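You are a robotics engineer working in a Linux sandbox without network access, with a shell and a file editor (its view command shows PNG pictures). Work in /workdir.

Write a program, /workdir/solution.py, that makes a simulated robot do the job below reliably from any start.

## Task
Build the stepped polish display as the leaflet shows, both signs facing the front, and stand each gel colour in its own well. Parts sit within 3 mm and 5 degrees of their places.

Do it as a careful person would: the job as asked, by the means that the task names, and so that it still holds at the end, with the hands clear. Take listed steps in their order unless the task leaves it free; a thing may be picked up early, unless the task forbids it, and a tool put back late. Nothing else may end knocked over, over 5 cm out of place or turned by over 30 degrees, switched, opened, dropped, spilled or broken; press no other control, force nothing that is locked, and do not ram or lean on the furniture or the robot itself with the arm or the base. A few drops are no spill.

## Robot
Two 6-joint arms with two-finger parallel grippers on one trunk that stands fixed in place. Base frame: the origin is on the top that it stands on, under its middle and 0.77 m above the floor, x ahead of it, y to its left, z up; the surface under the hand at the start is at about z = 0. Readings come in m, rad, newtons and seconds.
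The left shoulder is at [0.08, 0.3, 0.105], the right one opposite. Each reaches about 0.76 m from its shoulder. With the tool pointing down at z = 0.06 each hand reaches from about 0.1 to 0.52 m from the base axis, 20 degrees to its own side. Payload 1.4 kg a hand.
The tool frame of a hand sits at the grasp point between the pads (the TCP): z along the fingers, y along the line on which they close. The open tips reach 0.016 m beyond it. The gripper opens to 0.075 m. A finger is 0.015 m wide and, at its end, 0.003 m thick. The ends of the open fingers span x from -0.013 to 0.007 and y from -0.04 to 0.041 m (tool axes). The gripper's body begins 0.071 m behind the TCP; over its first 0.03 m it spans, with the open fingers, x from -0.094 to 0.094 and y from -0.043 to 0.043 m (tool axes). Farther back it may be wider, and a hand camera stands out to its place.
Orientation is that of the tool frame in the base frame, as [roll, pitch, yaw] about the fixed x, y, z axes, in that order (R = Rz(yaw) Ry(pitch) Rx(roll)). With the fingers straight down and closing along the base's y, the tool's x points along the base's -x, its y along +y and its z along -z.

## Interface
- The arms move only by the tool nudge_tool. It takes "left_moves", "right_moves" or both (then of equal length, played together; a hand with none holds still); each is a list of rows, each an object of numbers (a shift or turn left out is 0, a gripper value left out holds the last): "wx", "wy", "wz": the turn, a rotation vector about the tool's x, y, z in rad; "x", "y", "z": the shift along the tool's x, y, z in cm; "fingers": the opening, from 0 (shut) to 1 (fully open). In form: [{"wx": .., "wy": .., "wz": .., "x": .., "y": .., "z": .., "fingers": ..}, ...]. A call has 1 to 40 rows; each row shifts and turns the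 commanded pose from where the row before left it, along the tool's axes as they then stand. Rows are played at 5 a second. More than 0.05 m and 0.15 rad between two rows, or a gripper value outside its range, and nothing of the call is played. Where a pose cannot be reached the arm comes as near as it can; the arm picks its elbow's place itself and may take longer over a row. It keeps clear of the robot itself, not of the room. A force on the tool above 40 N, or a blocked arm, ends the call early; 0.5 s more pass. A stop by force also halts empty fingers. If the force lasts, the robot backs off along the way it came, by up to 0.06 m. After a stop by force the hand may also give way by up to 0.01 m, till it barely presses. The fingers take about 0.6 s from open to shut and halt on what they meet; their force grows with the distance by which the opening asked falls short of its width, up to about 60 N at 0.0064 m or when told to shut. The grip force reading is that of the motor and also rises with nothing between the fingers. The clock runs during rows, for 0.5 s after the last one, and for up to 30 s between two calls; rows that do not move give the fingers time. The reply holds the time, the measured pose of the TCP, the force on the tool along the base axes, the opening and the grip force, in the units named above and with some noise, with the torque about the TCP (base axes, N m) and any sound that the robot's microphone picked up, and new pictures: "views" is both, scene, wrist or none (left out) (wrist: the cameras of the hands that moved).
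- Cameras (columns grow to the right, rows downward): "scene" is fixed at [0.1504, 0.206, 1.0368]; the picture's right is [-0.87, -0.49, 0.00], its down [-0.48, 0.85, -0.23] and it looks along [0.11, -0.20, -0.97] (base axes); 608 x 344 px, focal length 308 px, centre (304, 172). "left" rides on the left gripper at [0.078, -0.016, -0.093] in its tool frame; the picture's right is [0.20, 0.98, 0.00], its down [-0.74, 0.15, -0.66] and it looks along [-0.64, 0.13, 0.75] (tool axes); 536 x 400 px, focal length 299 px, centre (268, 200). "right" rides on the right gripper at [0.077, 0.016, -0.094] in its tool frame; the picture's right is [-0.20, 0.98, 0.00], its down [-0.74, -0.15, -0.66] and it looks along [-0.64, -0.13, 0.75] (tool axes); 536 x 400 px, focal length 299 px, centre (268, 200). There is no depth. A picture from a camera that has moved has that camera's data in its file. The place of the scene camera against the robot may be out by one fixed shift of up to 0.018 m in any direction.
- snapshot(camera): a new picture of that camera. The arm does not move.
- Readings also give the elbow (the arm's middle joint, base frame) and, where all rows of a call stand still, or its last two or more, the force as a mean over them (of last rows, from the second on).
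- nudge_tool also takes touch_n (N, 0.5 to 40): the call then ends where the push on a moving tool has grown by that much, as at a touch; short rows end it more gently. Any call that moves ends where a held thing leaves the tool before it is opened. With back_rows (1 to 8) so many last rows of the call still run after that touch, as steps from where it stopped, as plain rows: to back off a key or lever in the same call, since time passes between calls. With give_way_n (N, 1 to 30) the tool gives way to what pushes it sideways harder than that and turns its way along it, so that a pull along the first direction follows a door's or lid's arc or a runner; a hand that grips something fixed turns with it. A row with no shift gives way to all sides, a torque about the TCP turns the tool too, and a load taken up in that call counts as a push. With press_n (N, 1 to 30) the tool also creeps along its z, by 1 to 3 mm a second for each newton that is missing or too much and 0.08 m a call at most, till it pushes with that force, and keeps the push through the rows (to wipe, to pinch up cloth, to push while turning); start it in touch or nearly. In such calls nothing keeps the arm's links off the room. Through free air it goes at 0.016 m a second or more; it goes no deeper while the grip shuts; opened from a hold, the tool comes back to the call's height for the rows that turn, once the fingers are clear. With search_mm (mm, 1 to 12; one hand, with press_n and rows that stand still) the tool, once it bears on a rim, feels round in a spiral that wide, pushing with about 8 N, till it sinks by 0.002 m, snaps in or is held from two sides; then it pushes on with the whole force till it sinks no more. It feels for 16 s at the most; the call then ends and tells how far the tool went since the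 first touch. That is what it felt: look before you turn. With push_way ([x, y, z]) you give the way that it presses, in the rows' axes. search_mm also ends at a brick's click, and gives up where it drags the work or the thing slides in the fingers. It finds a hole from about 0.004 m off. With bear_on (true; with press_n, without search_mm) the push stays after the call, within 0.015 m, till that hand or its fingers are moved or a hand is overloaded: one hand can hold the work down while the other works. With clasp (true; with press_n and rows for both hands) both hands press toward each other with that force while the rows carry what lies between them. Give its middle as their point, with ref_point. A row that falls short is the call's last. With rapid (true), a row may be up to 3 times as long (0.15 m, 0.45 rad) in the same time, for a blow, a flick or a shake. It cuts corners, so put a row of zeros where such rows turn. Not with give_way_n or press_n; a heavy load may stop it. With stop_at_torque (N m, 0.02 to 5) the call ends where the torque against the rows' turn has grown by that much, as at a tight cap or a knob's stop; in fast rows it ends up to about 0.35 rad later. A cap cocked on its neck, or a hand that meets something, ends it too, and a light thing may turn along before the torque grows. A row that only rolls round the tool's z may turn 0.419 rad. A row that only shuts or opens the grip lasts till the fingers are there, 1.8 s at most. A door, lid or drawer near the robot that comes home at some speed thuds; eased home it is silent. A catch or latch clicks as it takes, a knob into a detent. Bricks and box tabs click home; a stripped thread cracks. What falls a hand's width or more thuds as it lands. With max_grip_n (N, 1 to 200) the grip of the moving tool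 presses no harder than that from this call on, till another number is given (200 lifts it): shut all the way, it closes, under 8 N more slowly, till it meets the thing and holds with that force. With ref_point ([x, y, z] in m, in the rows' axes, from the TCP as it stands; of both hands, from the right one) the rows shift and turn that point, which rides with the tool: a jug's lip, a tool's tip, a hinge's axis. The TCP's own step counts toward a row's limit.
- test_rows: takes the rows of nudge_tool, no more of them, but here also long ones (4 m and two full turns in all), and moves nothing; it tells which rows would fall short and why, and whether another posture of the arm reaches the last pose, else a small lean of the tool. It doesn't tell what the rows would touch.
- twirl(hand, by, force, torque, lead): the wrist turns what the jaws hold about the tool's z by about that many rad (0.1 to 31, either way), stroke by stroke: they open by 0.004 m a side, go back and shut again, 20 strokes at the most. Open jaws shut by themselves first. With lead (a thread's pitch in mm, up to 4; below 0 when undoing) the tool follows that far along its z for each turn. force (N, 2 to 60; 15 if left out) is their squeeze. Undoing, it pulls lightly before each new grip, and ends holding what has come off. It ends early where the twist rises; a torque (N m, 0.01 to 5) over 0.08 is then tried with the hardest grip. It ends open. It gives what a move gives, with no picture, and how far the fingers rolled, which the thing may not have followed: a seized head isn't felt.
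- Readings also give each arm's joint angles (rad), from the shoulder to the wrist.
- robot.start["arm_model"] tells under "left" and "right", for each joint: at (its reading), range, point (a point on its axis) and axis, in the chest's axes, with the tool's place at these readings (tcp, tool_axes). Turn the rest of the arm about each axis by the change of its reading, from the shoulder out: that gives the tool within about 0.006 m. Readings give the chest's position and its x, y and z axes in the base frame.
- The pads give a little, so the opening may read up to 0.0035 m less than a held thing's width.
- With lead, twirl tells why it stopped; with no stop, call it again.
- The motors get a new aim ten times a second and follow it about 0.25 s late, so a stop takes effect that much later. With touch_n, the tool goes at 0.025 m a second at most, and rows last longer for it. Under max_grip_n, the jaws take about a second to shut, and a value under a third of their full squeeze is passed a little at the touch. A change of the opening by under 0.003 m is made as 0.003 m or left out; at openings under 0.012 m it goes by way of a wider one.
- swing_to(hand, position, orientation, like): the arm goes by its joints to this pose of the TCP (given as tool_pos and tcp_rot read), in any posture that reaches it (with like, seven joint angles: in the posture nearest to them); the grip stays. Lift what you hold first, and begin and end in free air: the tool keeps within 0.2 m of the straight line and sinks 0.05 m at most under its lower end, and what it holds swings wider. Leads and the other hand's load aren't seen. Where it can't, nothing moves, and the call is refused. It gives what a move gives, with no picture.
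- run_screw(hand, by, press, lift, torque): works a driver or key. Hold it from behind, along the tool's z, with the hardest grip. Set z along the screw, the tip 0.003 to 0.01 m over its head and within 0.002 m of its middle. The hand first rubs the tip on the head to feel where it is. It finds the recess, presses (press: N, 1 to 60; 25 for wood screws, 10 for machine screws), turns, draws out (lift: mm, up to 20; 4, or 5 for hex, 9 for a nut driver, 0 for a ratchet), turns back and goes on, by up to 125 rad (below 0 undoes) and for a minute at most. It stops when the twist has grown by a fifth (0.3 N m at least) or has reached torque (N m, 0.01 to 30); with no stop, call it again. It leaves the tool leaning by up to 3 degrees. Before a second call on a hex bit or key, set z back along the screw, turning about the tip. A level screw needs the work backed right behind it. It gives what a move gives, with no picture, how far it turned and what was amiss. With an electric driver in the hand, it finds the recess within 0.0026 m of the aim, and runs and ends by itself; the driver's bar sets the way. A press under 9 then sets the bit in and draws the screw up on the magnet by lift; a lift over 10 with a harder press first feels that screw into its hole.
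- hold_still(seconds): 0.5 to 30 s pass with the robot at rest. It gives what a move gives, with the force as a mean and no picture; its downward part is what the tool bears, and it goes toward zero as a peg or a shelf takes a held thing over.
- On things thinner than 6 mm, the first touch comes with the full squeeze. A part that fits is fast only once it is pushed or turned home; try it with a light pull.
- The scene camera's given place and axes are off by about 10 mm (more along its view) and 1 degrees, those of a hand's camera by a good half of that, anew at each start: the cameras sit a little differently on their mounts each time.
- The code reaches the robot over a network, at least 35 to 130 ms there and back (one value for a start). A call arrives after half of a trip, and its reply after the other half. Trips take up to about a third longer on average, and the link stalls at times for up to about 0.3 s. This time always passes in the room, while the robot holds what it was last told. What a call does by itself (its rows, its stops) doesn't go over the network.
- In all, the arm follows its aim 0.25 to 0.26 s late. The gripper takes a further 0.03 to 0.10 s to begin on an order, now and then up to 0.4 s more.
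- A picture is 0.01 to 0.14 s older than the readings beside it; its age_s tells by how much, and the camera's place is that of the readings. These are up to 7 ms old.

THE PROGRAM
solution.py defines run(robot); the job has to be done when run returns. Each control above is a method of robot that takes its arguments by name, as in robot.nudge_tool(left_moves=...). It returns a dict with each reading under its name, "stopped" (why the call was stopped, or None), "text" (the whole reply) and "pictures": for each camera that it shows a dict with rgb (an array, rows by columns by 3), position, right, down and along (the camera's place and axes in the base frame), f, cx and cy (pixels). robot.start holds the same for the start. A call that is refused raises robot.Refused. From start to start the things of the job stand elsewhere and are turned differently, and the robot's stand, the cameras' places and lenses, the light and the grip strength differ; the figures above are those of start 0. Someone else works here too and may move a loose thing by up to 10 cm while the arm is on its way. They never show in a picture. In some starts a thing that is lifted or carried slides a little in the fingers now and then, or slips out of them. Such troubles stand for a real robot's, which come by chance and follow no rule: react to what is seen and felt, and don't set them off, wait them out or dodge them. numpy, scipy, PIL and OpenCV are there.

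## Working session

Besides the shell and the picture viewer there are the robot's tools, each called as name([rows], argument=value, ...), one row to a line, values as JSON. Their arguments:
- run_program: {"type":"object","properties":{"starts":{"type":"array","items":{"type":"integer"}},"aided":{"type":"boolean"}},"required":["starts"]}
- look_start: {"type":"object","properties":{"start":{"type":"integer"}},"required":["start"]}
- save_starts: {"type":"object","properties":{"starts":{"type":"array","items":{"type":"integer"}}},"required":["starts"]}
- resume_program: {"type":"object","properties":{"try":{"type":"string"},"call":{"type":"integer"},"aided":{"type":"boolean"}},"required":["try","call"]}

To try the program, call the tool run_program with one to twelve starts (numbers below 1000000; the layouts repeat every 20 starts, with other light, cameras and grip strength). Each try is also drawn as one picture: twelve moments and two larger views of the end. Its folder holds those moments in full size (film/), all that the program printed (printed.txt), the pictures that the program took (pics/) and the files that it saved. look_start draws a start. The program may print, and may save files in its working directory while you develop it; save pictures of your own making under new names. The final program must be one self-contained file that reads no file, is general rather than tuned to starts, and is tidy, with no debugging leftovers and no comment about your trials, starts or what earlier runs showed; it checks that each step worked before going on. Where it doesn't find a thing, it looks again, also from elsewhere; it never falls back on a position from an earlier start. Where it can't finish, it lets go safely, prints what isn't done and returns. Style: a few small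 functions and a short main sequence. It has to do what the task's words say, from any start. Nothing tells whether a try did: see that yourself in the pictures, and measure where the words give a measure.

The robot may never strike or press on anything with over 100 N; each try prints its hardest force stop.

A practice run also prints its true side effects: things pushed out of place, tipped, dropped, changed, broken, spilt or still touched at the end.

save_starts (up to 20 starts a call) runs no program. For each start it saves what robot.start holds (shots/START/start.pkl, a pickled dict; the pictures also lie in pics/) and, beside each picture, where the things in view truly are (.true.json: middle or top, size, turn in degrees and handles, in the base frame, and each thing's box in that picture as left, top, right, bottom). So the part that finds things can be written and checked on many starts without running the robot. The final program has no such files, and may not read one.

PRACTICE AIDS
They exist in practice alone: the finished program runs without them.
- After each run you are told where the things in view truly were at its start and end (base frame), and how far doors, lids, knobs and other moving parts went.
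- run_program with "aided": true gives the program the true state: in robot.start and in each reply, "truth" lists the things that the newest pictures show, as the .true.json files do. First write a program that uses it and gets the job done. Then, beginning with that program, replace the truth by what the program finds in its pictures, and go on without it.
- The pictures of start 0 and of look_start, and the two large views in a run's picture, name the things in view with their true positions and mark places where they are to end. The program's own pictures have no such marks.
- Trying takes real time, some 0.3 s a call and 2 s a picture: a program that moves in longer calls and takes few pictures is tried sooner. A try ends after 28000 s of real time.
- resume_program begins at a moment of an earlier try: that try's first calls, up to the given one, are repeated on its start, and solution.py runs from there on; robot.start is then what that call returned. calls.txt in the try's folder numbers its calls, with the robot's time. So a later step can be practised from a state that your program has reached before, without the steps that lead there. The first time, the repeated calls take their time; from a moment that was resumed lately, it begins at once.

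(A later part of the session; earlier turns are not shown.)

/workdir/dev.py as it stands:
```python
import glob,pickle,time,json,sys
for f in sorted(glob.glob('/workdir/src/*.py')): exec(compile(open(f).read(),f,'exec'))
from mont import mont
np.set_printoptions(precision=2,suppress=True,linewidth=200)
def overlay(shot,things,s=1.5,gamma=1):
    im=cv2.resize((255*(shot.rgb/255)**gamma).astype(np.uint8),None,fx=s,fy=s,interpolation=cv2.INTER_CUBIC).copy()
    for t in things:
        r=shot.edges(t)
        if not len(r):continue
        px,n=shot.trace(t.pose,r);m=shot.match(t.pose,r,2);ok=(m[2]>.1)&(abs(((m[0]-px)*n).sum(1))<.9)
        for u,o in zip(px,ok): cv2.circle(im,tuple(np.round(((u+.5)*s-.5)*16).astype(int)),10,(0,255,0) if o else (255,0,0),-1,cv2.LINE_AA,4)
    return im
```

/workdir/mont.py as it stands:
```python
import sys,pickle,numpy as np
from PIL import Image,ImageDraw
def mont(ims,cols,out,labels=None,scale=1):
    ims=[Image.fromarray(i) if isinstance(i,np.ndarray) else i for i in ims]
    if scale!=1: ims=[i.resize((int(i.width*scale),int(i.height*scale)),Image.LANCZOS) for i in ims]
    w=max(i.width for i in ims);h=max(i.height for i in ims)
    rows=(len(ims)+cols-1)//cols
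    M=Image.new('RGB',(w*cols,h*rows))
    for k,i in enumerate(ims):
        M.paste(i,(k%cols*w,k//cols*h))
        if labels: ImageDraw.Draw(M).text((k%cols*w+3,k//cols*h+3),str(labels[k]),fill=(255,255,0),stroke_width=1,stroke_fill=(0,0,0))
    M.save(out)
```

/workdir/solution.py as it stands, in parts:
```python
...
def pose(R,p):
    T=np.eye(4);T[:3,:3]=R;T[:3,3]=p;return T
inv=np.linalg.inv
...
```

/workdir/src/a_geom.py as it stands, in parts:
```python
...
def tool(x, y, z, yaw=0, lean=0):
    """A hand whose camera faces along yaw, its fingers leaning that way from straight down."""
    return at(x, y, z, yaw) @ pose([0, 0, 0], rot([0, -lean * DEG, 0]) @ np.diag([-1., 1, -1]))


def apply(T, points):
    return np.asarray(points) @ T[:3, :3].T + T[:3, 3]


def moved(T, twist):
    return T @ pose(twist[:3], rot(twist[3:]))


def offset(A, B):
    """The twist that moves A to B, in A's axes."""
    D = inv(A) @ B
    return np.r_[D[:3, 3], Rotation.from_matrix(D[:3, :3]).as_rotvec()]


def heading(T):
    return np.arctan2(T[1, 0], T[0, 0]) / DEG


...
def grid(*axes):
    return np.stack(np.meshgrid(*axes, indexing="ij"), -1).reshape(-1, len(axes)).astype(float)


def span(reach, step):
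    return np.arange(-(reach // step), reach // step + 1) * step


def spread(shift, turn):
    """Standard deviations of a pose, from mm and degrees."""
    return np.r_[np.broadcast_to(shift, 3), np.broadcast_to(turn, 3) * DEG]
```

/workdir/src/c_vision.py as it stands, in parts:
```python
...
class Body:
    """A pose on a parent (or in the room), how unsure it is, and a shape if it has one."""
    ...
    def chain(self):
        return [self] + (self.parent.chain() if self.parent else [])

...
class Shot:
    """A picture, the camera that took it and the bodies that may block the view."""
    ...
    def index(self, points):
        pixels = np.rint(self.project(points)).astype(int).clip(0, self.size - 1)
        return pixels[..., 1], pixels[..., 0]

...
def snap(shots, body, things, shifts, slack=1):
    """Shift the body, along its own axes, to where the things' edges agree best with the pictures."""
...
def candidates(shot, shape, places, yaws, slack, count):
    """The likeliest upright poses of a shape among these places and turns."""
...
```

```bash
cd /workdir; cat > src/d_arm.py <<'E'

# ---------------------------------------------------------------- moving

def tool_reading(reply, name):
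    rotation = Rotation.from_euler("xyz", reply[name + "_tcp_rot"]).as_matrix()
    return pose(1000 * np.array(reply[name + "_tool_pos"]), rotation)


def frame(position, axes):
    return pose(1000 * np.array(position), Rotation.from_matrix(np.transpose(axes)).as_matrix())


def camera_reading(picture):
    return frame(picture["position"], [picture["right"], picture["down"], picture["along"]])


class Arm(Body):
    """An arm; as a body it is the true pose of its tool, as far as that is known."""

    def __init__(self, robot, name):
        super().__init__(np.eye(4), spread(2, .5))
        self.robot, self.name, self.side = robot, name, 1 if name == "left" else -1
        start, joints = robot.start, [0, 1, 3, 4, 5, 6]
        model, chest = start["arm_model"][name], np.array([0, 0, .105])
        self.rest, self.limits = np.array(model["at"])[joints], np.array(model["range"])[joints]
        self.pivots, self.axes = 1000 * (np.array(model["point"])[joints] + chest), np.array(model["axis"])[joints]
        self.rest_pose = frame(model["tcp"] + chest, model["tool_axes"])
        self.command = tool_reading(start, name)
        self.mount = inv(self.command) @ camera_reading(start["pictures"][name])
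        self.camera = Body(self.mount, parent=self)
        self.fingers = [Body(np.eye(4), shape=shape, parent=self) for shape in FINGERS]
        self.gripper = self.fingers + [Body(np.eye(4), shape=WRIST, parent=self)]
        self.bias, self.angles, self.load = np.zeros(6), self.rest, None
        self.expected = self.local
        self.read(start)

    def forward(self, angles):
        T, pivots, axes = np.eye(4), [], []
        for pivot, axis, angle in zip(self.pivots, self.axes, angles - self.rest):
            pivots.append(apply(T, pivot))
            axes.append(T[:3, :3] @ axis)
            turn = rot(axis * angle)
            T = T @ pose(pivot - turn @ pivot, turn)
        T = T @ self.rest_pose
        return T, np.c_[np.cross(axes, T[:3, 3] - pivots) / 200, axes].T

    def bearing(self, T):
        x, y = T[:2, 3] - self.pivots[0, :2]
        return np.arctan2(y, x) / DEG

    def solve(self, T, angles=None):
        """The joint angles for a tool pose, and how far they keep from their limits."""
        if angles is None:
            angles = self.rest + [self.bearing(T) * DEG * self.axes[0, 2], 0, 0, 0, 0, 0]
            roll = heading(inv(self.forward(angles)[0]) @ T) * DEG
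            angles[5] += roll * self.axes[5] @ self.rest_pose[:3, 2]
        for _ in range(40):
            now, jacobian = self.forward(angles)
            miss = (offset(now, T).reshape(2, 3) @ now[:3, :3].T / [[200], [1]]).ravel()
            if abs(miss).max() < 1e-5:
                return angles, (np.c_[angles, -angles] - self.limits * [1, -1]).min()
            step = np.linalg.solve(jacobian.T @ jacobian + 1e-4 * np.eye(6), jacobian.T @ miss)
            angles = angles + step * min(1, .4 / abs(step).max())
        return angles, -1

    def slack(self, T):
        """How far, in rad, the motors keep from their limits at this true tool pose."""
        angles, slack = self.solve(T)
        angles = angles - self.bias
        return slack if slack == -1 else (np.c_[angles, -angles] - self.limits * [1, -1]).min()

    def locate(self, reading):
        """Take a new reading, keeping the correction that the last pictures gave."""
        correction = self.local @ inv(self.expected)
        self.reading, self.angles = reading, self.solve(reading, self.angles)[0]
        self.expected = self.forward(self.angles + self.bias)[0]
        self.local = correction @ self.expected

    def read(self, reply):
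        self.locate(tool_reading(reply, self.name))
        self.width = 1000 * reply[self.name + "_width"]
        self.force = np.array(reply[self.name + "_contact_force"])
        for body, side in zip(self.fingers, (-1, 1)):
            body.local = at(y=side * self.width / 2)

    def aim(self, T):
        """The command that should bring the tool truly to T."""
        return self.forward(self.solve(self.expected @ inv(self.local) @ T)[0] - self.bias)[0]

    def rows(self, commands):
        twists = [offset(a, b) for a, b in zip([self.command] + commands, commands)]
        return [dict(zip(("x", "y", "z", "wx", "wy", "wz"), map(float, t / [10, 10, 10, 1, 1, 1]))) for t in twists]

    def play(self, commands, opening=None, **options):
        """Go through the commands; False if a force stopped the arm."""
        for first in range(0, len(commands), 40):
            rows = self.rows(commands[first:first + 40])
            if opening is not None:
                rows[0]["fingers"] = min(opening / 75, 1)
            reply = self.robot.nudge_tool(**{self.name + "_moves": rows}, **options)
            self.read(reply)
            self.command = commands[first:first + 40][-1]
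            if reply["stopped"]:
                print(self.name, "stopped:", reply["stopped"])
                self.command = self.reading
                return False
        return True

    def line(self, start, end, pace):
        """Evenly spaced commands along a straight line, pace mm apart at most."""
        twist = offset(start, end)
        count = int(max(norm(twist[:3]) / pace, norm(twist[3:]) / min(.12, pace / 150))) + 1
        return [moved(start, twist * k / count) for k in range(1, count + 1)]

    def arc(self, start, end):
        """Commands that turn all joints evenly from start to end, easing in and out."""
        a, b = self.solve(start)[0], self.solve(end)[0]
        for count in itertools.count(2):
            shares = np.linspace(0, 1, count + 1)
            shares = shares - .1 * np.sin(2 * np.pi * shares)
            path = [self.forward(a + share * (b - a))[0] for share in shares]
            twists = np.array([offset(p, q) for p, q in zip(path, path[1:])])
            if norm(twists[:, :3], axis=1).max() < 42 and norm(twists[:, 3:], axis=1).max() < .145:
                return path[1:]

    def travel(self, *goals, opening=None):
        """Swing through free air by way of these poses."""
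        self.local, path = self.expected, [self.command]
        for goal in goals:
            path += self.arc(path[-1], self.aim(goal))
        return self.play(path[1:] + path[-1:], opening)

    def slide(self, goal, pace=15, opening=None, **options):
        path = self.line(self.command, self.aim(goal), pace)
        return self.play(path + path[-1:], opening, **options)

    def grip(self, opening, force=200):
        return self.play([self.command] * 3, opening, max_grip_n=force)

    def shot(self, blockers=()):
        """A picture taken at rest."""
        for _ in range(3):
            picture, before = self.robot.snapshot(camera=self.name)["pictures"][self.name], self.reading
            self.locate(camera_reading(picture) @ inv(self.mount))
            if norm(offset(before, self.reading)[:3]) < .4:
                break
        return Shot(picture, self.camera, self.gripper + list(blockers))

E
cat > src/e_calib.py <<'E'

# ---------------------------------------------------------------- getting to know the arms

def search(shot, shape, places, yaws, doubt, slack=3, count=6):
    """Bodies of this shape that the picture shows among these places, the best first."""
    found = []
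    movable = [(body, body.local) for body in shot.camera.chain()]
    for T in candidates(shot, shape, places, yaws, slack, count):
        thing = Body(T, doubt, shape)
        fit([shot], [thing], (3 * slack, 2 * slack, slack, 3, 2))
        found.append(thing)
        for body, local in movable:
            body.local = local
    return sorted(found, key=lambda thing: -thing.support * thing.seen ** .25)


def calibrate_camera(arm, pictures):
    """Find where the camera sits on the hand, from the open fingers that all its pictures share."""
    mean = dict(pictures[0], rgb=np.mean([picture["rgb"] for picture in pictures], axis=0))
    shot = Shot(mean, arm.camera, [])
    snap([shot], arm.camera, arm.fingers, grid(*[span(21, 1.5)] * 3), 2)
    arm.camera.doubt = spread(5, .35)
    fit([shot], arm.fingers, (6, 4, 3, 2, 2))
    arm.camera.doubt = np.zeros(6)
    return min(body.support for body in arm.fingers) > .5


def calibrate_joints(arms, sightings):
    """Find the joints' offsets and the base's pose from sightings (arm, angles, base seen from the camera)."""
    def misses(x):
        base, out = at(x[0], x[1], 0, x[2]), []
        for arm, angles, seen in sightings:
            own = x[3:].reshape(2, 12)[arms.index(arm)]
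            hand = arm.forward(angles + own[:6] * 2.5 * DEG)[0]
            camera = hand @ moved(arm.camera.local, own[6:] * spread(.6, .2))
            out.append(offset(base, camera @ seen) / spread(.7, .2))
        return np.array(out)

    def cost(x):
        out = misses(x)
        return np.r_[(out / (1 + (out ** 2).mean(1, keepdims=True) / 9) ** .25).ravel(), x[3:]]

    guesses = [arm.forward(angles + arm.bias)[0] @ arm.camera.local @ seen for arm, angles, seen in sightings]
    guess = min(guesses, key=lambda T: np.median([norm(offset(T, U) / spread(1, 1)) for U in guesses]))
    x = least_squares(cost, np.r_[guess[:2, 3], heading(guess), np.zeros(24)], max_nfev=30).x
    errors = np.sqrt((misses(x) ** 2).mean(1))
    for arm, own in zip(arms, x[3:].reshape(2, 12)):
        arm.bias = own[:6] * 2.5 * DEG
        arm.camera.local = moved(arm.camera.local, own[6:] * spread(.6, .2))
        arm.locate(arm.reading)
    return at(x[0], x[1], 0, x[2]), errors

E
cat > ex2.py <<'E'
import pickle
def park(arm): return tool(250,arm.side*260,190,-arm.side*10,20)
SURVEY=((205,125,165,48,12),(190,140,125,45,26),(220,70,130,5,5),(290,125,125,105,0),(270,70,150,155,-32))
def run(robot):
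    arms=[Arm(robot,'left'),Arm(robot,'right')];log={}
    for arm in arms:
        s=arm.side;log[arm.name]=[]
        arm.travel(park(arm))
        for x,y,z,yaw,lean in SURVEY:
            T=tool(x,s*y,z,-s*yaw,lean);print(arm.slack(T))
            arm.travel(T);log[arm.name].append(robot.snapshot(camera=arm.name)['pictures'][arm.name])
        arm.travel(park(arm))
    pickle.dump((robot.start,log),open('log.pkl','wb'))
E
cat src/*.py ex2.py > solution.py
python3 - <<'E'
exec(open('/workdir/dev.py').read());exec(open('/workdir/ex2.py').read())
class R: start=pickle.load(open('/workdir/shots/3/start.pkl','rb'))
for n in ('left','right'):
    arm=Arm(R,n);s=arm.side;t=time.time()
    print([round(arm.slack(tool(x,s*y,z,-s*yaw,lean)),2) for x,y,z,yaw,lean in SURVEY],arm.slack(park(arm)),time.time()-t)
    print(len(arm.arc(arm.command,park(arm))),time.time()-t)
E
```

```text
[np.float64(0.24), np.float64(0.55), np.float64(0.24), np.float64(0.21), np.float64(0.24)] 0.21689254913847678 0.006425380706787109
7 0.01329946517944336
[np.float64(0.24), np.float64(0.55), np.float64(0.24), np.float64(0.21), np.float64(0.24)] 0.21673692118750432 0.006498098373413086
7 0.012871265411376953
```

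```bash
cd /workdir; sed -i 's/;print(arm.slack(T))//' ex2.py; cat src/*.py ex2.py > solution.py
```

```text
(no output)
```

run_program(starts=[3,12,1,5], aided=true)

```text
start 3: the program ran to its end; ended at 47 s after 24 calls; force stops 0; side effects: none; picture: runs/007_start3/film.png
truly, at the start (base frame, m): display base middle [0.302, -0.006, 0.008], turned -4.0 degrees; header sign middle [0.308, -0.518, 0.029], turned -173.0 degrees; price sign middle [0.43, 0.25, 0.022], turned -89.0 degrees; bottle shelf middle [0.225, 0.25, 0.02], turned -88.0 degrees; bottle shelf middle [0.298, 0.248, 0.02], turned -90.0 degrees; bottle shelf middle [0.371, 0.246, 0.02], turned -89.0 degrees; side panel middle [0.31, -0.468, 0.087], turned -83.0 degrees; side panel middle [0.304, -0.418, 0.087], turned -83.0 degrees; pink gel polish middle [0.354, -0.264, 0.04], turned -90.0 degrees; red gel polish middle [0.238, -0.322, 0.04], turned -90.0 degrees; orange gel polish middle [0.412, -0.206, 0.04], turned -90.0 degrees; yellow gel polish middle [0.296, -0.264, 0.04], turned -90.0 degrees; green gel polish middle [0.412, -0.322, 0.04], turned -90.0 degrees; teal gel polish middle [0.238, -0.206, 0.04], turned -90.0 degrees; blue gel polish middle [0.296, -0.322, 0.04], turned -90.0 degrees; purple gel polish middle [0.412, -0.264, 0.04], turned -90.0 degrees
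truly, at the end (base frame, m): display base middle [0.302, -0.006, 0.008], turned -4.0 degrees; header sign middle [0.308, -0.518, 0.029], turned -173.0 degrees; bottle shelf middle [0.225, 0.25, 0.02], turned -88.0 degrees; bottle shelf middle [0.298, 0.248, 0.02], turned -90.0 degrees; bottle shelf middle [0.371, 0.246, 0.02], turned -89.0 degrees; side panel middle [0.31, -0.468, 0.087], turned -83.0 degrees; side panel middle [0.304, -0.418, 0.087], turned -83.0 degrees; pink gel polish middle [0.354, -0.264, 0.04], turned -90.0 degrees; red gel polish middle [0.238, -0.322, 0.04], turned -90.0 degrees; orange gel polish middle [0.412, -0.206, 0.04], turned -90.0 degrees; yellow gel polish middle [0.296, -0.264, 0.04], turned -90.0 degrees; green gel polish middle [0.412, -0.322, 0.04], turned -90.0 degrees; teal gel polish middle [0.238, -0.206, 0.04], turned -90.0 degrees; blue gel polish middle [0.296, -0.322, 0.04], turned -90.0 degrees; purple gel polish middle [0.412, -0.264, 0.04], turned -90.0 degrees; white gel polish middle [0.296, -0.206, 0.04], turned -90.0 degrees

start 12: the program ran to its end; ended at 49 s after 24 calls; force stops 0; side effects: none; picture: runs/007_start12/film.png
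truly, at the start (base frame, m): display base middle [0.248, 0.031, 0.008], turned 91.0 degrees; header sign middle [0.3, -0.479, 0.029], turned -177.0 degrees; price sign middle [0.439, 0.315, 0.022], turned -87.0 degrees; bottle shelf middle [0.234, 0.307, 0.02], turned -86.0 degrees; bottle shelf middle [0.307, 0.308, 0.02], turned -88.0 degrees; bottle shelf middle [0.38, 0.309, 0.02], turned -87.0 degrees; side panel middle [0.306, -0.429, 0.087], turned -87.0 degrees; side panel middle [0.303, -0.379, 0.087], turned -87.0 degrees; pink gel polish middle [0.354, -0.214, 0.04], turned -90.0 degrees; red gel polish middle [0.238, -0.272, 0.04], turned -90.0 degrees; orange gel polish middle [0.423, -0.149, 0.04], turned -61.0 degrees; yellow gel polish middle [0.296, -0.214, 0.04], turned -90.0 degrees; green gel polish middle [0.412, -0.272, 0.04], turned -90.0 degrees; teal gel polish middle [0.238, -0.156, 0.04], turned -90.0 degrees; blue gel polish middle [0.296, -0.272, 0.04], turned -90.0 degrees; purple gel polish middle [0.412, -0.214, 0.04], turned -90.0 degrees
truly, at the end (base frame, m): display base middle [0.248, 0.031, 0.008], turned 91.0 degrees; header sign middle [0.3, -0.479, 0.029], turned -177.0 degrees; price sign middle [0.439, 0.315, 0.022], turned -87.0 degrees; bottle shelf middle [0.234, 0.307, 0.02], turned -86.0 degrees; bottle shelf middle [0.307, 0.308, 0.02], turned -88.0 degrees; bottle shelf middle [0.38, 0.309, 0.02], turned -87.0 degrees; side panel middle [0.306, -0.429, 0.087], turned -87.0 degrees; side panel middle [0.303, -0.379, 0.087], turned -87.0 degrees; pink gel polish middle [0.354, -0.214, 0.04], turned -90.0 degrees; red gel polish middle [0.238, -0.272, 0.04], turned -90.0 degrees; orange gel polish middle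 [0.423, -0.149, 0.04], turned -61.0 degrees; yellow gel polish middle [0.296, -0.214, 0.04], turned -90.0 degrees; green gel polish middle [0.412, -0.272, 0.04], turned -90.0 degrees; teal gel polish middle [0.238, -0.156, 0.04], turned -90.0 degrees; blue gel polish middle [0.296, -0.272, 0.04], turned -90.0 degrees; purple gel polish middle [0.412, -0.214, 0.04], turned -90.0 degrees

start 1: the program ran to its end; ended at 47 s after 24 calls; force stops 0; side effects: none; picture: runs/007_start1/film.png
truly, at the start (base frame, m): display base middle [0.22, -0.035, 0.008], turned 84.0 degrees; header sign middle [0.239, -0.575, 0.029], turned -165.0 degrees; price sign middle [0.38, 0.257, 0.022], turned -89.0 degrees; bottle shelf middle [0.175, 0.255, 0.02], turned -88.0 degrees; bottle shelf middle [0.248, 0.253, 0.02], turned -90.0 degrees; bottle shelf middle [0.321, 0.252, 0.02], turned -88.0 degrees; side panel middle [0.233, -0.524, 0.087], turned -75.0 degrees; side panel middle [0.22, -0.476, 0.087], turned -75.0 degrees; pink gel polish middle [0.307, -0.307, 0.04], turned -88.0 degrees; red gel polish middle [0.193, -0.37, 0.04], turned -88.0 degrees; orange gel polish middle [0.363, -0.247, 0.04], turned -88.0 degrees; yellow gel polish middle [0.249, -0.31, 0.04], turned -88.0 degrees; green gel polish middle [0.36, -0.375, 0.04], turned -15.0 degrees; teal gel polish middle [0.189, -0.254, 0.04], turned -88.0 degrees; blue gel polish middle [0.251, -0.368, 0.04], turned -88.0 degrees; purple gel polish middle [0.365, -0.305, 0.04], turned -88.0 degrees
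truly, at the end (base frame, m): display base middle [0.22, -0.035, 0.008], turned 84.0 degrees; header sign middle [0.239, -0.575, 0.029], turned -165.0 degrees; price sign middle [0.38, 0.257, 0.022], turned -89.0 degrees; bottle shelf middle [0.175, 0.255, 0.02], turned -88.0 degrees; bottle shelf middle [0.248, 0.253, 0.02], turned -90.0 degrees; bottle shelf middle [0.321, 0.252, 0.02], turned -88.0 degrees; side panel middle [0.233, -0.524, 0.087], turned -75.0 degrees; side panel middle [0.22, -0.476, 0.087], turned -75.0 degrees; pink gel polish middle [0.307, -0.307, 0.04], turned -88.0 degrees; red gel polish middle [0.193, -0.37, 0.04], turned -88.0 degrees; orange gel polish middle [0.363, -0.247, 0.04], turned -88.0 degrees; yellow gel polish middle [0.249, -0.31, 0.04], turned -88.0 degrees; green gel polish middle [0.36, -0.375, 0.04], turned -15.0 degrees; teal gel polish middle [0.189, -0.254, 0.04], turned -88.0 degrees; blue gel polish middle [0.251, -0.368, 0.04], turned -88.0 degrees; purple gel polish middle [0.365, -0.305, 0.04], turned -88.0 degrees

start 5: the program ran to its end; ended at 47 s after 24 calls; force stops 0; side effects: none; picture: runs/007_start5/film.png
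truly, at the start (base frame, m): display base middle [0.358, 0.002, 0.008], turned -93.0 degrees; header sign middle [0.31, -0.511, 0.029], turned 179.0 degrees; price sign middle [0.435, 0.281, 0.022], turned -90.0 degrees; bottle shelf middle [0.222, 0.32, 0.02], turned 97.0 degrees; bottle shelf middle [0.303, 0.281, 0.02], turned -91.0 degrees; bottle shelf middle [0.376, 0.278, 0.02], turned -90.0 degrees; side panel middle [0.319, -0.461, 0.087], turned -91.0 degrees; side panel middle [0.321, -0.411, 0.087], turned -91.0 degrees; pink gel polish middle [0.354, -0.264, 0.04], turned -90.0 degrees; red gel polish middle [0.238, -0.322, 0.04], turned -90.0 degrees; orange gel polish middle [0.412, -0.206, 0.04], turned -90.0 degrees; yellow gel polish middle [0.296, -0.264, 0.04], turned -90.0 degrees; green gel polish middle [0.412, -0.322, 0.04], turned -90.0 degrees; teal gel polish middle [0.238, -0.206, 0.04], turned -90.0 degrees; blue gel polish middle [0.296, -0.322, 0.04], turned -90.0 degrees; purple gel polish middle [0.412, -0.264, 0.04], turned -90.0 degrees
truly, at the end (base frame, m): display base middle [0.358, 0.002, 0.008], turned -93.0 degrees; header sign middle [0.31, -0.511, 0.029], turned 179.0 degrees; price sign middle [0.435, 0.281, 0.022], turned -90.0 degrees; bottle shelf middle [0.222, 0.32, 0.02], turned 97.0 degrees; bottle shelf middle [0.303, 0.281, 0.02], turned -91.0 degrees; bottle shelf middle [0.376, 0.278, 0.02], turned -90.0 degrees; side panel middle [0.319, -0.461, 0.087], turned -91.0 degrees; side panel middle [0.321, -0.411, 0.087], turned -91.0 degrees; pink gel polish middle [0.354, -0.264, 0.04], turned -90.0 degrees; red gel polish middle [0.238, -0.322, 0.04], turned -90.0 degrees; orange gel polish middle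 [0.412, -0.206, 0.04], turned -90.0 degrees; yellow gel polish middle [0.296, -0.264, 0.04], turned -90.0 degrees; green gel polish middle [0.412, -0.322, 0.04], turned -90.0 degrees; teal gel polish middle [0.238, -0.206, 0.04], turned -90.0 degrees; blue gel polish middle [0.296, -0.322, 0.04], turned -90.0 degrees; purple gel polish middle [0.412, -0.264, 0.04], turned -90.0 degrees
```

```bash
cd /workdir; ls; cat src/a_geom.py src/b_shapes.py
```

```text
cal10.pkl
dev.py
ex1.py
ex2.py
exlib.py
fit0.py
kin.py
m1.py
m2.py
m3.py
m4.py
meas.py
mont.py
pics
runs
shots
solution.py
src
start0
v
xs.pkl
"""Builds the stepped polish display and fills it with the twelve gel colours.

Lengths are in mm and poses are 4 x 4 matrices. Every part is known by its edges,
which are fitted to the pictures of the hand cameras: one hand works while the
other watches, and each part is lined up with its place before it is lowered.
"""
import itertools

import cv2
import numpy as np
from numpy.linalg import inv, norm
from scipy.optimize import least_squares, linear_sum_assignment
from scipy.spatial import ConvexHull
from scipy.spatial.transform import Rotation

DEG = np.pi / 180


class Failed(Exception):
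    """A step did not work out."""


# ---------------------------------------------------------------- geometry

def rot(vector):
    return cv2.Rodrigues(np.asarray(vector, float))[0]


def pose(position, rotation=np.eye(3)):
    T = np.eye(4)
    T[:3, :3], T[:3, 3] = rotation, position
    return T


def at(x=0, y=0, z=0, yaw=0):
    return pose([x, y, z], rot([0, 0, yaw * DEG]))


def tool(x, y, z, yaw=0, lean=0):
    """A hand whose camera faces along yaw, its fingers leaning that way from straight down."""
    return at(x, y, z, yaw) @ pose([0, 0, 0], rot([0, -lean * DEG, 0]) @ np.diag([-1., 1, -1]))


def apply(T, points):
    return np.asarray(points) @ T[:3, :3].T + T[:3, 3]


def moved(T, twist):
    return T @ pose(twist[:3], rot(twist[3:]))


def offset(A, B):
    """The twist that moves A to B, in A's axes."""
    D = inv(A) @ B
    return np.r_[D[:3, 3], Rotation.from_matrix(D[:3, :3]).as_rotvec()]


def heading(T):
    return np.arctan2(T[1, 0], T[0, 0]) / DEG


def tilt(T):
    return np.arccos(np.clip(T[2, 2], -1, 1)) / DEG


def wrap(angle):
    return (angle + 180) % 360 - 180


def level(T):
    return at(*T[:3, 3], heading(T))


def grid(*axes):
    return np.stack(np.meshgrid(*axes, indexing="ij"), -1).reshape(-1, len(axes)).astype(float)


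def span(reach, step):
    return np.arange(-(reach // step), reach // step + 1) * step


def spread(shift, turn):
    """Standard deviations of a pose, from mm and degrees."""
    return np.r_[np.broadcast_to(shift, 3), np.broadcast_to(turn, 3) * DEG]


# ---------------------------------------------------------------- the parts' shapes

def loop(corners, hole=False):
    """Edges (start, end, dark) round the corners; a hole, anticlockwise, is dark inside."""
    return [(a, b, hole) for a, b in zip(corners, np.roll(corners, -1, 0))]


def rectangle(x, y, width, depth, z):
    return np.array([(x + i * width / 2, y + j * depth / 2, z)
                     for i, j in ((-1, -1), (1, -1), (1, 1), (-1, 1))])


def circle(x, radius, z, count=32):
    angles = np.arange(count) * 2 * np.pi / count
    return np.c_[x + radius * np.cos(angles), radius * np.sin(angles), np.full(count, z)]


def prism(a, b):
    return loop(a) + loop(b) + [(p, q, False) for p, q in zip(a, b)]


def sample(edges, step):
    """Rows of point, direction and dark flag along the edges."""
    rows = [np.zeros((0, 7))]
    for a, b, dark in edges:
        a, b = np.array(a, float), np.array(b, float)
        length = norm(b - a)
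        count = max(1, round(length / step))
        points = a + np.outer((np.arange(count) + .5) / count, b - a)
        rows.append(np.c_[points, np.tile(np.r_[(b - a) / length, dark], (count, 1))])
    return np.vstack(rows)


class Shape:
    """Edges to look for, convex solids that hide and collide, and spots of a known colour."""

    def __init__(self, edges, solids, step=3., spots=(), colour=None):
        self.edges, self.spots, self.colour = sample(edges, step), np.array(spots), colour
        self.corners = np.vstack(solids)
        self.solids = [np.unique(ConvexHull(s).equations.round(5), axis=0) for s in solids]

    def outline(self, eye):
        return self.edges

    def hides(self, points, eye, margin):
        hidden = np.zeros(len(points), bool)
        for planes in self.solids:
            here = points @ planes[:, :3].T + planes[:, 3] - margin
            there = planes[:, :3] @ eye + planes[:, 3] - margin
            cut = here / np.where(here == there, 1e-9, here - there)
            enter = np.where(here > 0, np.where(there > 0, 2, cut), 0).max(1)
            leave = np.where((here <= 0) & (there > 0), cut, 1).min(1)
            hidden |= enter < leave
        return hidden

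    def distance(self, points):
        return min((points @ p[:, :3].T + p[:, 3]).max(1).min() for p in self.solids)


class Turned(Shape):
    """A shape of round sections (foot, top, radius), whose outline depends on the eye."""

    def __init__(self, sections, solids):
        self.sections = sections
        super().__init__(loop(circle(0, sections[-1][2], sections[-1][1]))
                         + loop(circle(0, sections[0][2], sections[0][0])), solids)

    def outline(self, eye):
        flanks = []
        for (foot, top, radius), side in itertools.product(self.sections, (-1, 1)):
            angle = np.arctan2(eye[1], eye[0]) + side * np.arccos(radius / max(norm(eye[:2]), radius))
            x, y = radius * np.cos(angle), radius * np.sin(angle)
            flanks.append(((x, y, foot), (x, y, top), False))
        return np.vstack([self.edges, sample(flanks, 1.5)])


def is_brown(r, g, b):
    return (r > 1.08 * g) & (r > 1.12 * b) & (g < 135)


def is_pink(r, g, b):
    return (r > 1.06 * g) & (b > .93 * g) & (r > 110)


def is_white(r, g, b):
    return (r < 1.3 * b) & (g > 90)


def is_dark(r, g, b):
    return g < 55


def board(width, depth, height, holes, spots, colour):
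    foot, top = rectangle(0, 0, width, depth, 0), rectangle(0, 0, width, depth, height)
    rims = [edge for hole in holes for edge in loop(hole, True)]
    return Shape(prism(foot, top) + rims, [np.vstack([foot, top])], 3, spots, colour)


def side_panel():
    profile, blocks = [(-80, 0)], [(58, 80, 0, 145), (58, 66.5, 0, 165), (71.5, 80, 0, 165)]
    for y, z in STEPS:
        profile += [(y - 23, z), (y - 8, z), (y - 8, z + 16), (y + 8, z + 16), (y + 8, z), (y + 23, z)]
        blocks += [(y - 23, 80, 0, z), (y - 8, y + 8, 0, z + 16)]
    profile += [(58, 165), (66.5, 165), (66.5, 145), (71.5, 145), (71.5, 165), (80, 165), (80, 0)]
    faces = [np.array([(x, y, z) for y, z in profile]) for x in (-3, 3)]
    spots = [(0, y, z + h) for y, z in STEPS for h in (-4, 8)] + [(0, 69, z) for z in (30, 70, 110)]
    return Shape(prism(*faces), [grid((-3, 3), b[:2], b[2:]) for b in blocks], 2.5, spots, is_white)


def finger(side):
    tip, back, heel = (5.5, -.4, 16), (-6, -.4, 16), (-48, 2, -30)
    flank = [(5.5, 2.9, 16), (5.7, 7.45, -10.5), (5.8, 23.7, -50)]
    edges = [(tip, back), (back, heel), (tip, (5.8, 3.3, -55)), flank[:2], flank[1:]]
    solids = [[tip, back, flank[0], flank[1], (-6, 2.9, 16), (5.7, 1, -10.5), (-30, 1, -10.5)],
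              [flank[1], flank[2], (5.7, 1, -10.5), (-30, 1, -10.5), heel, (-56, 3, -66),
               (9, 3, -66), (9, 26, -66), (-30, 26, -66)]]
    mirror = np.array([1, side, 1])
    return Shape([(a * mirror, b * mirror, False) for a, b in edges], [s * mirror for s in solids], 1.5)


STEPS = ((-57, 20), (-11, 45), (35, 70))  # middle and height of a side panel's steps
WELLS = (-63, -21, 21, 63)
BASE = board(240, 200, 16, [rectangle(-95, 8, 7, 161, 16), rectangle(95, 8, 7, 161, 16),
                            rectangle(0, -87, 81, 5, 16)],
             grid((-110, -60, 0, 60, 110), (-70, 0, 90), [16]), is_brown)
SHELF = board(220, 42, 16, [rectangle(x, 0, 7, 17, 16) for x in (-95, 95)]
              + [circle(x, 15.05, 16) for x in WELLS],
              grid((-104, -84, -42, 0, 42, 84, 104), (-14, 14), [16]), is_pink)
HEADER = board(220, 4, 50, [], grid((-95, -75, 75, 95), [0], (20, 42)), is_dark)
PRICE = board(80, 4, 36, [], grid((-36, 36), [0], (14, 22, 32)), is_dark)
PANEL = side_panel()
BOTTLE = Turned([(0, 34, 14), (45, 72, 9)],
                [np.vstack([circle(0, 14, 0, 12), circle(0, 14, 34, 12), circle(0, 9, 42, 12)]),
                 np.vstack([circle(0, 9, 42, 12), circle(0, 9, 72, 12)])])
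FINGERS = finger(-1), finger(1)
WRIST = Shape([], [grid((-56, 16), (-66, 66), (-92, -65)), grid((-60, 32), (-32, 32), (-240, -92))])
```

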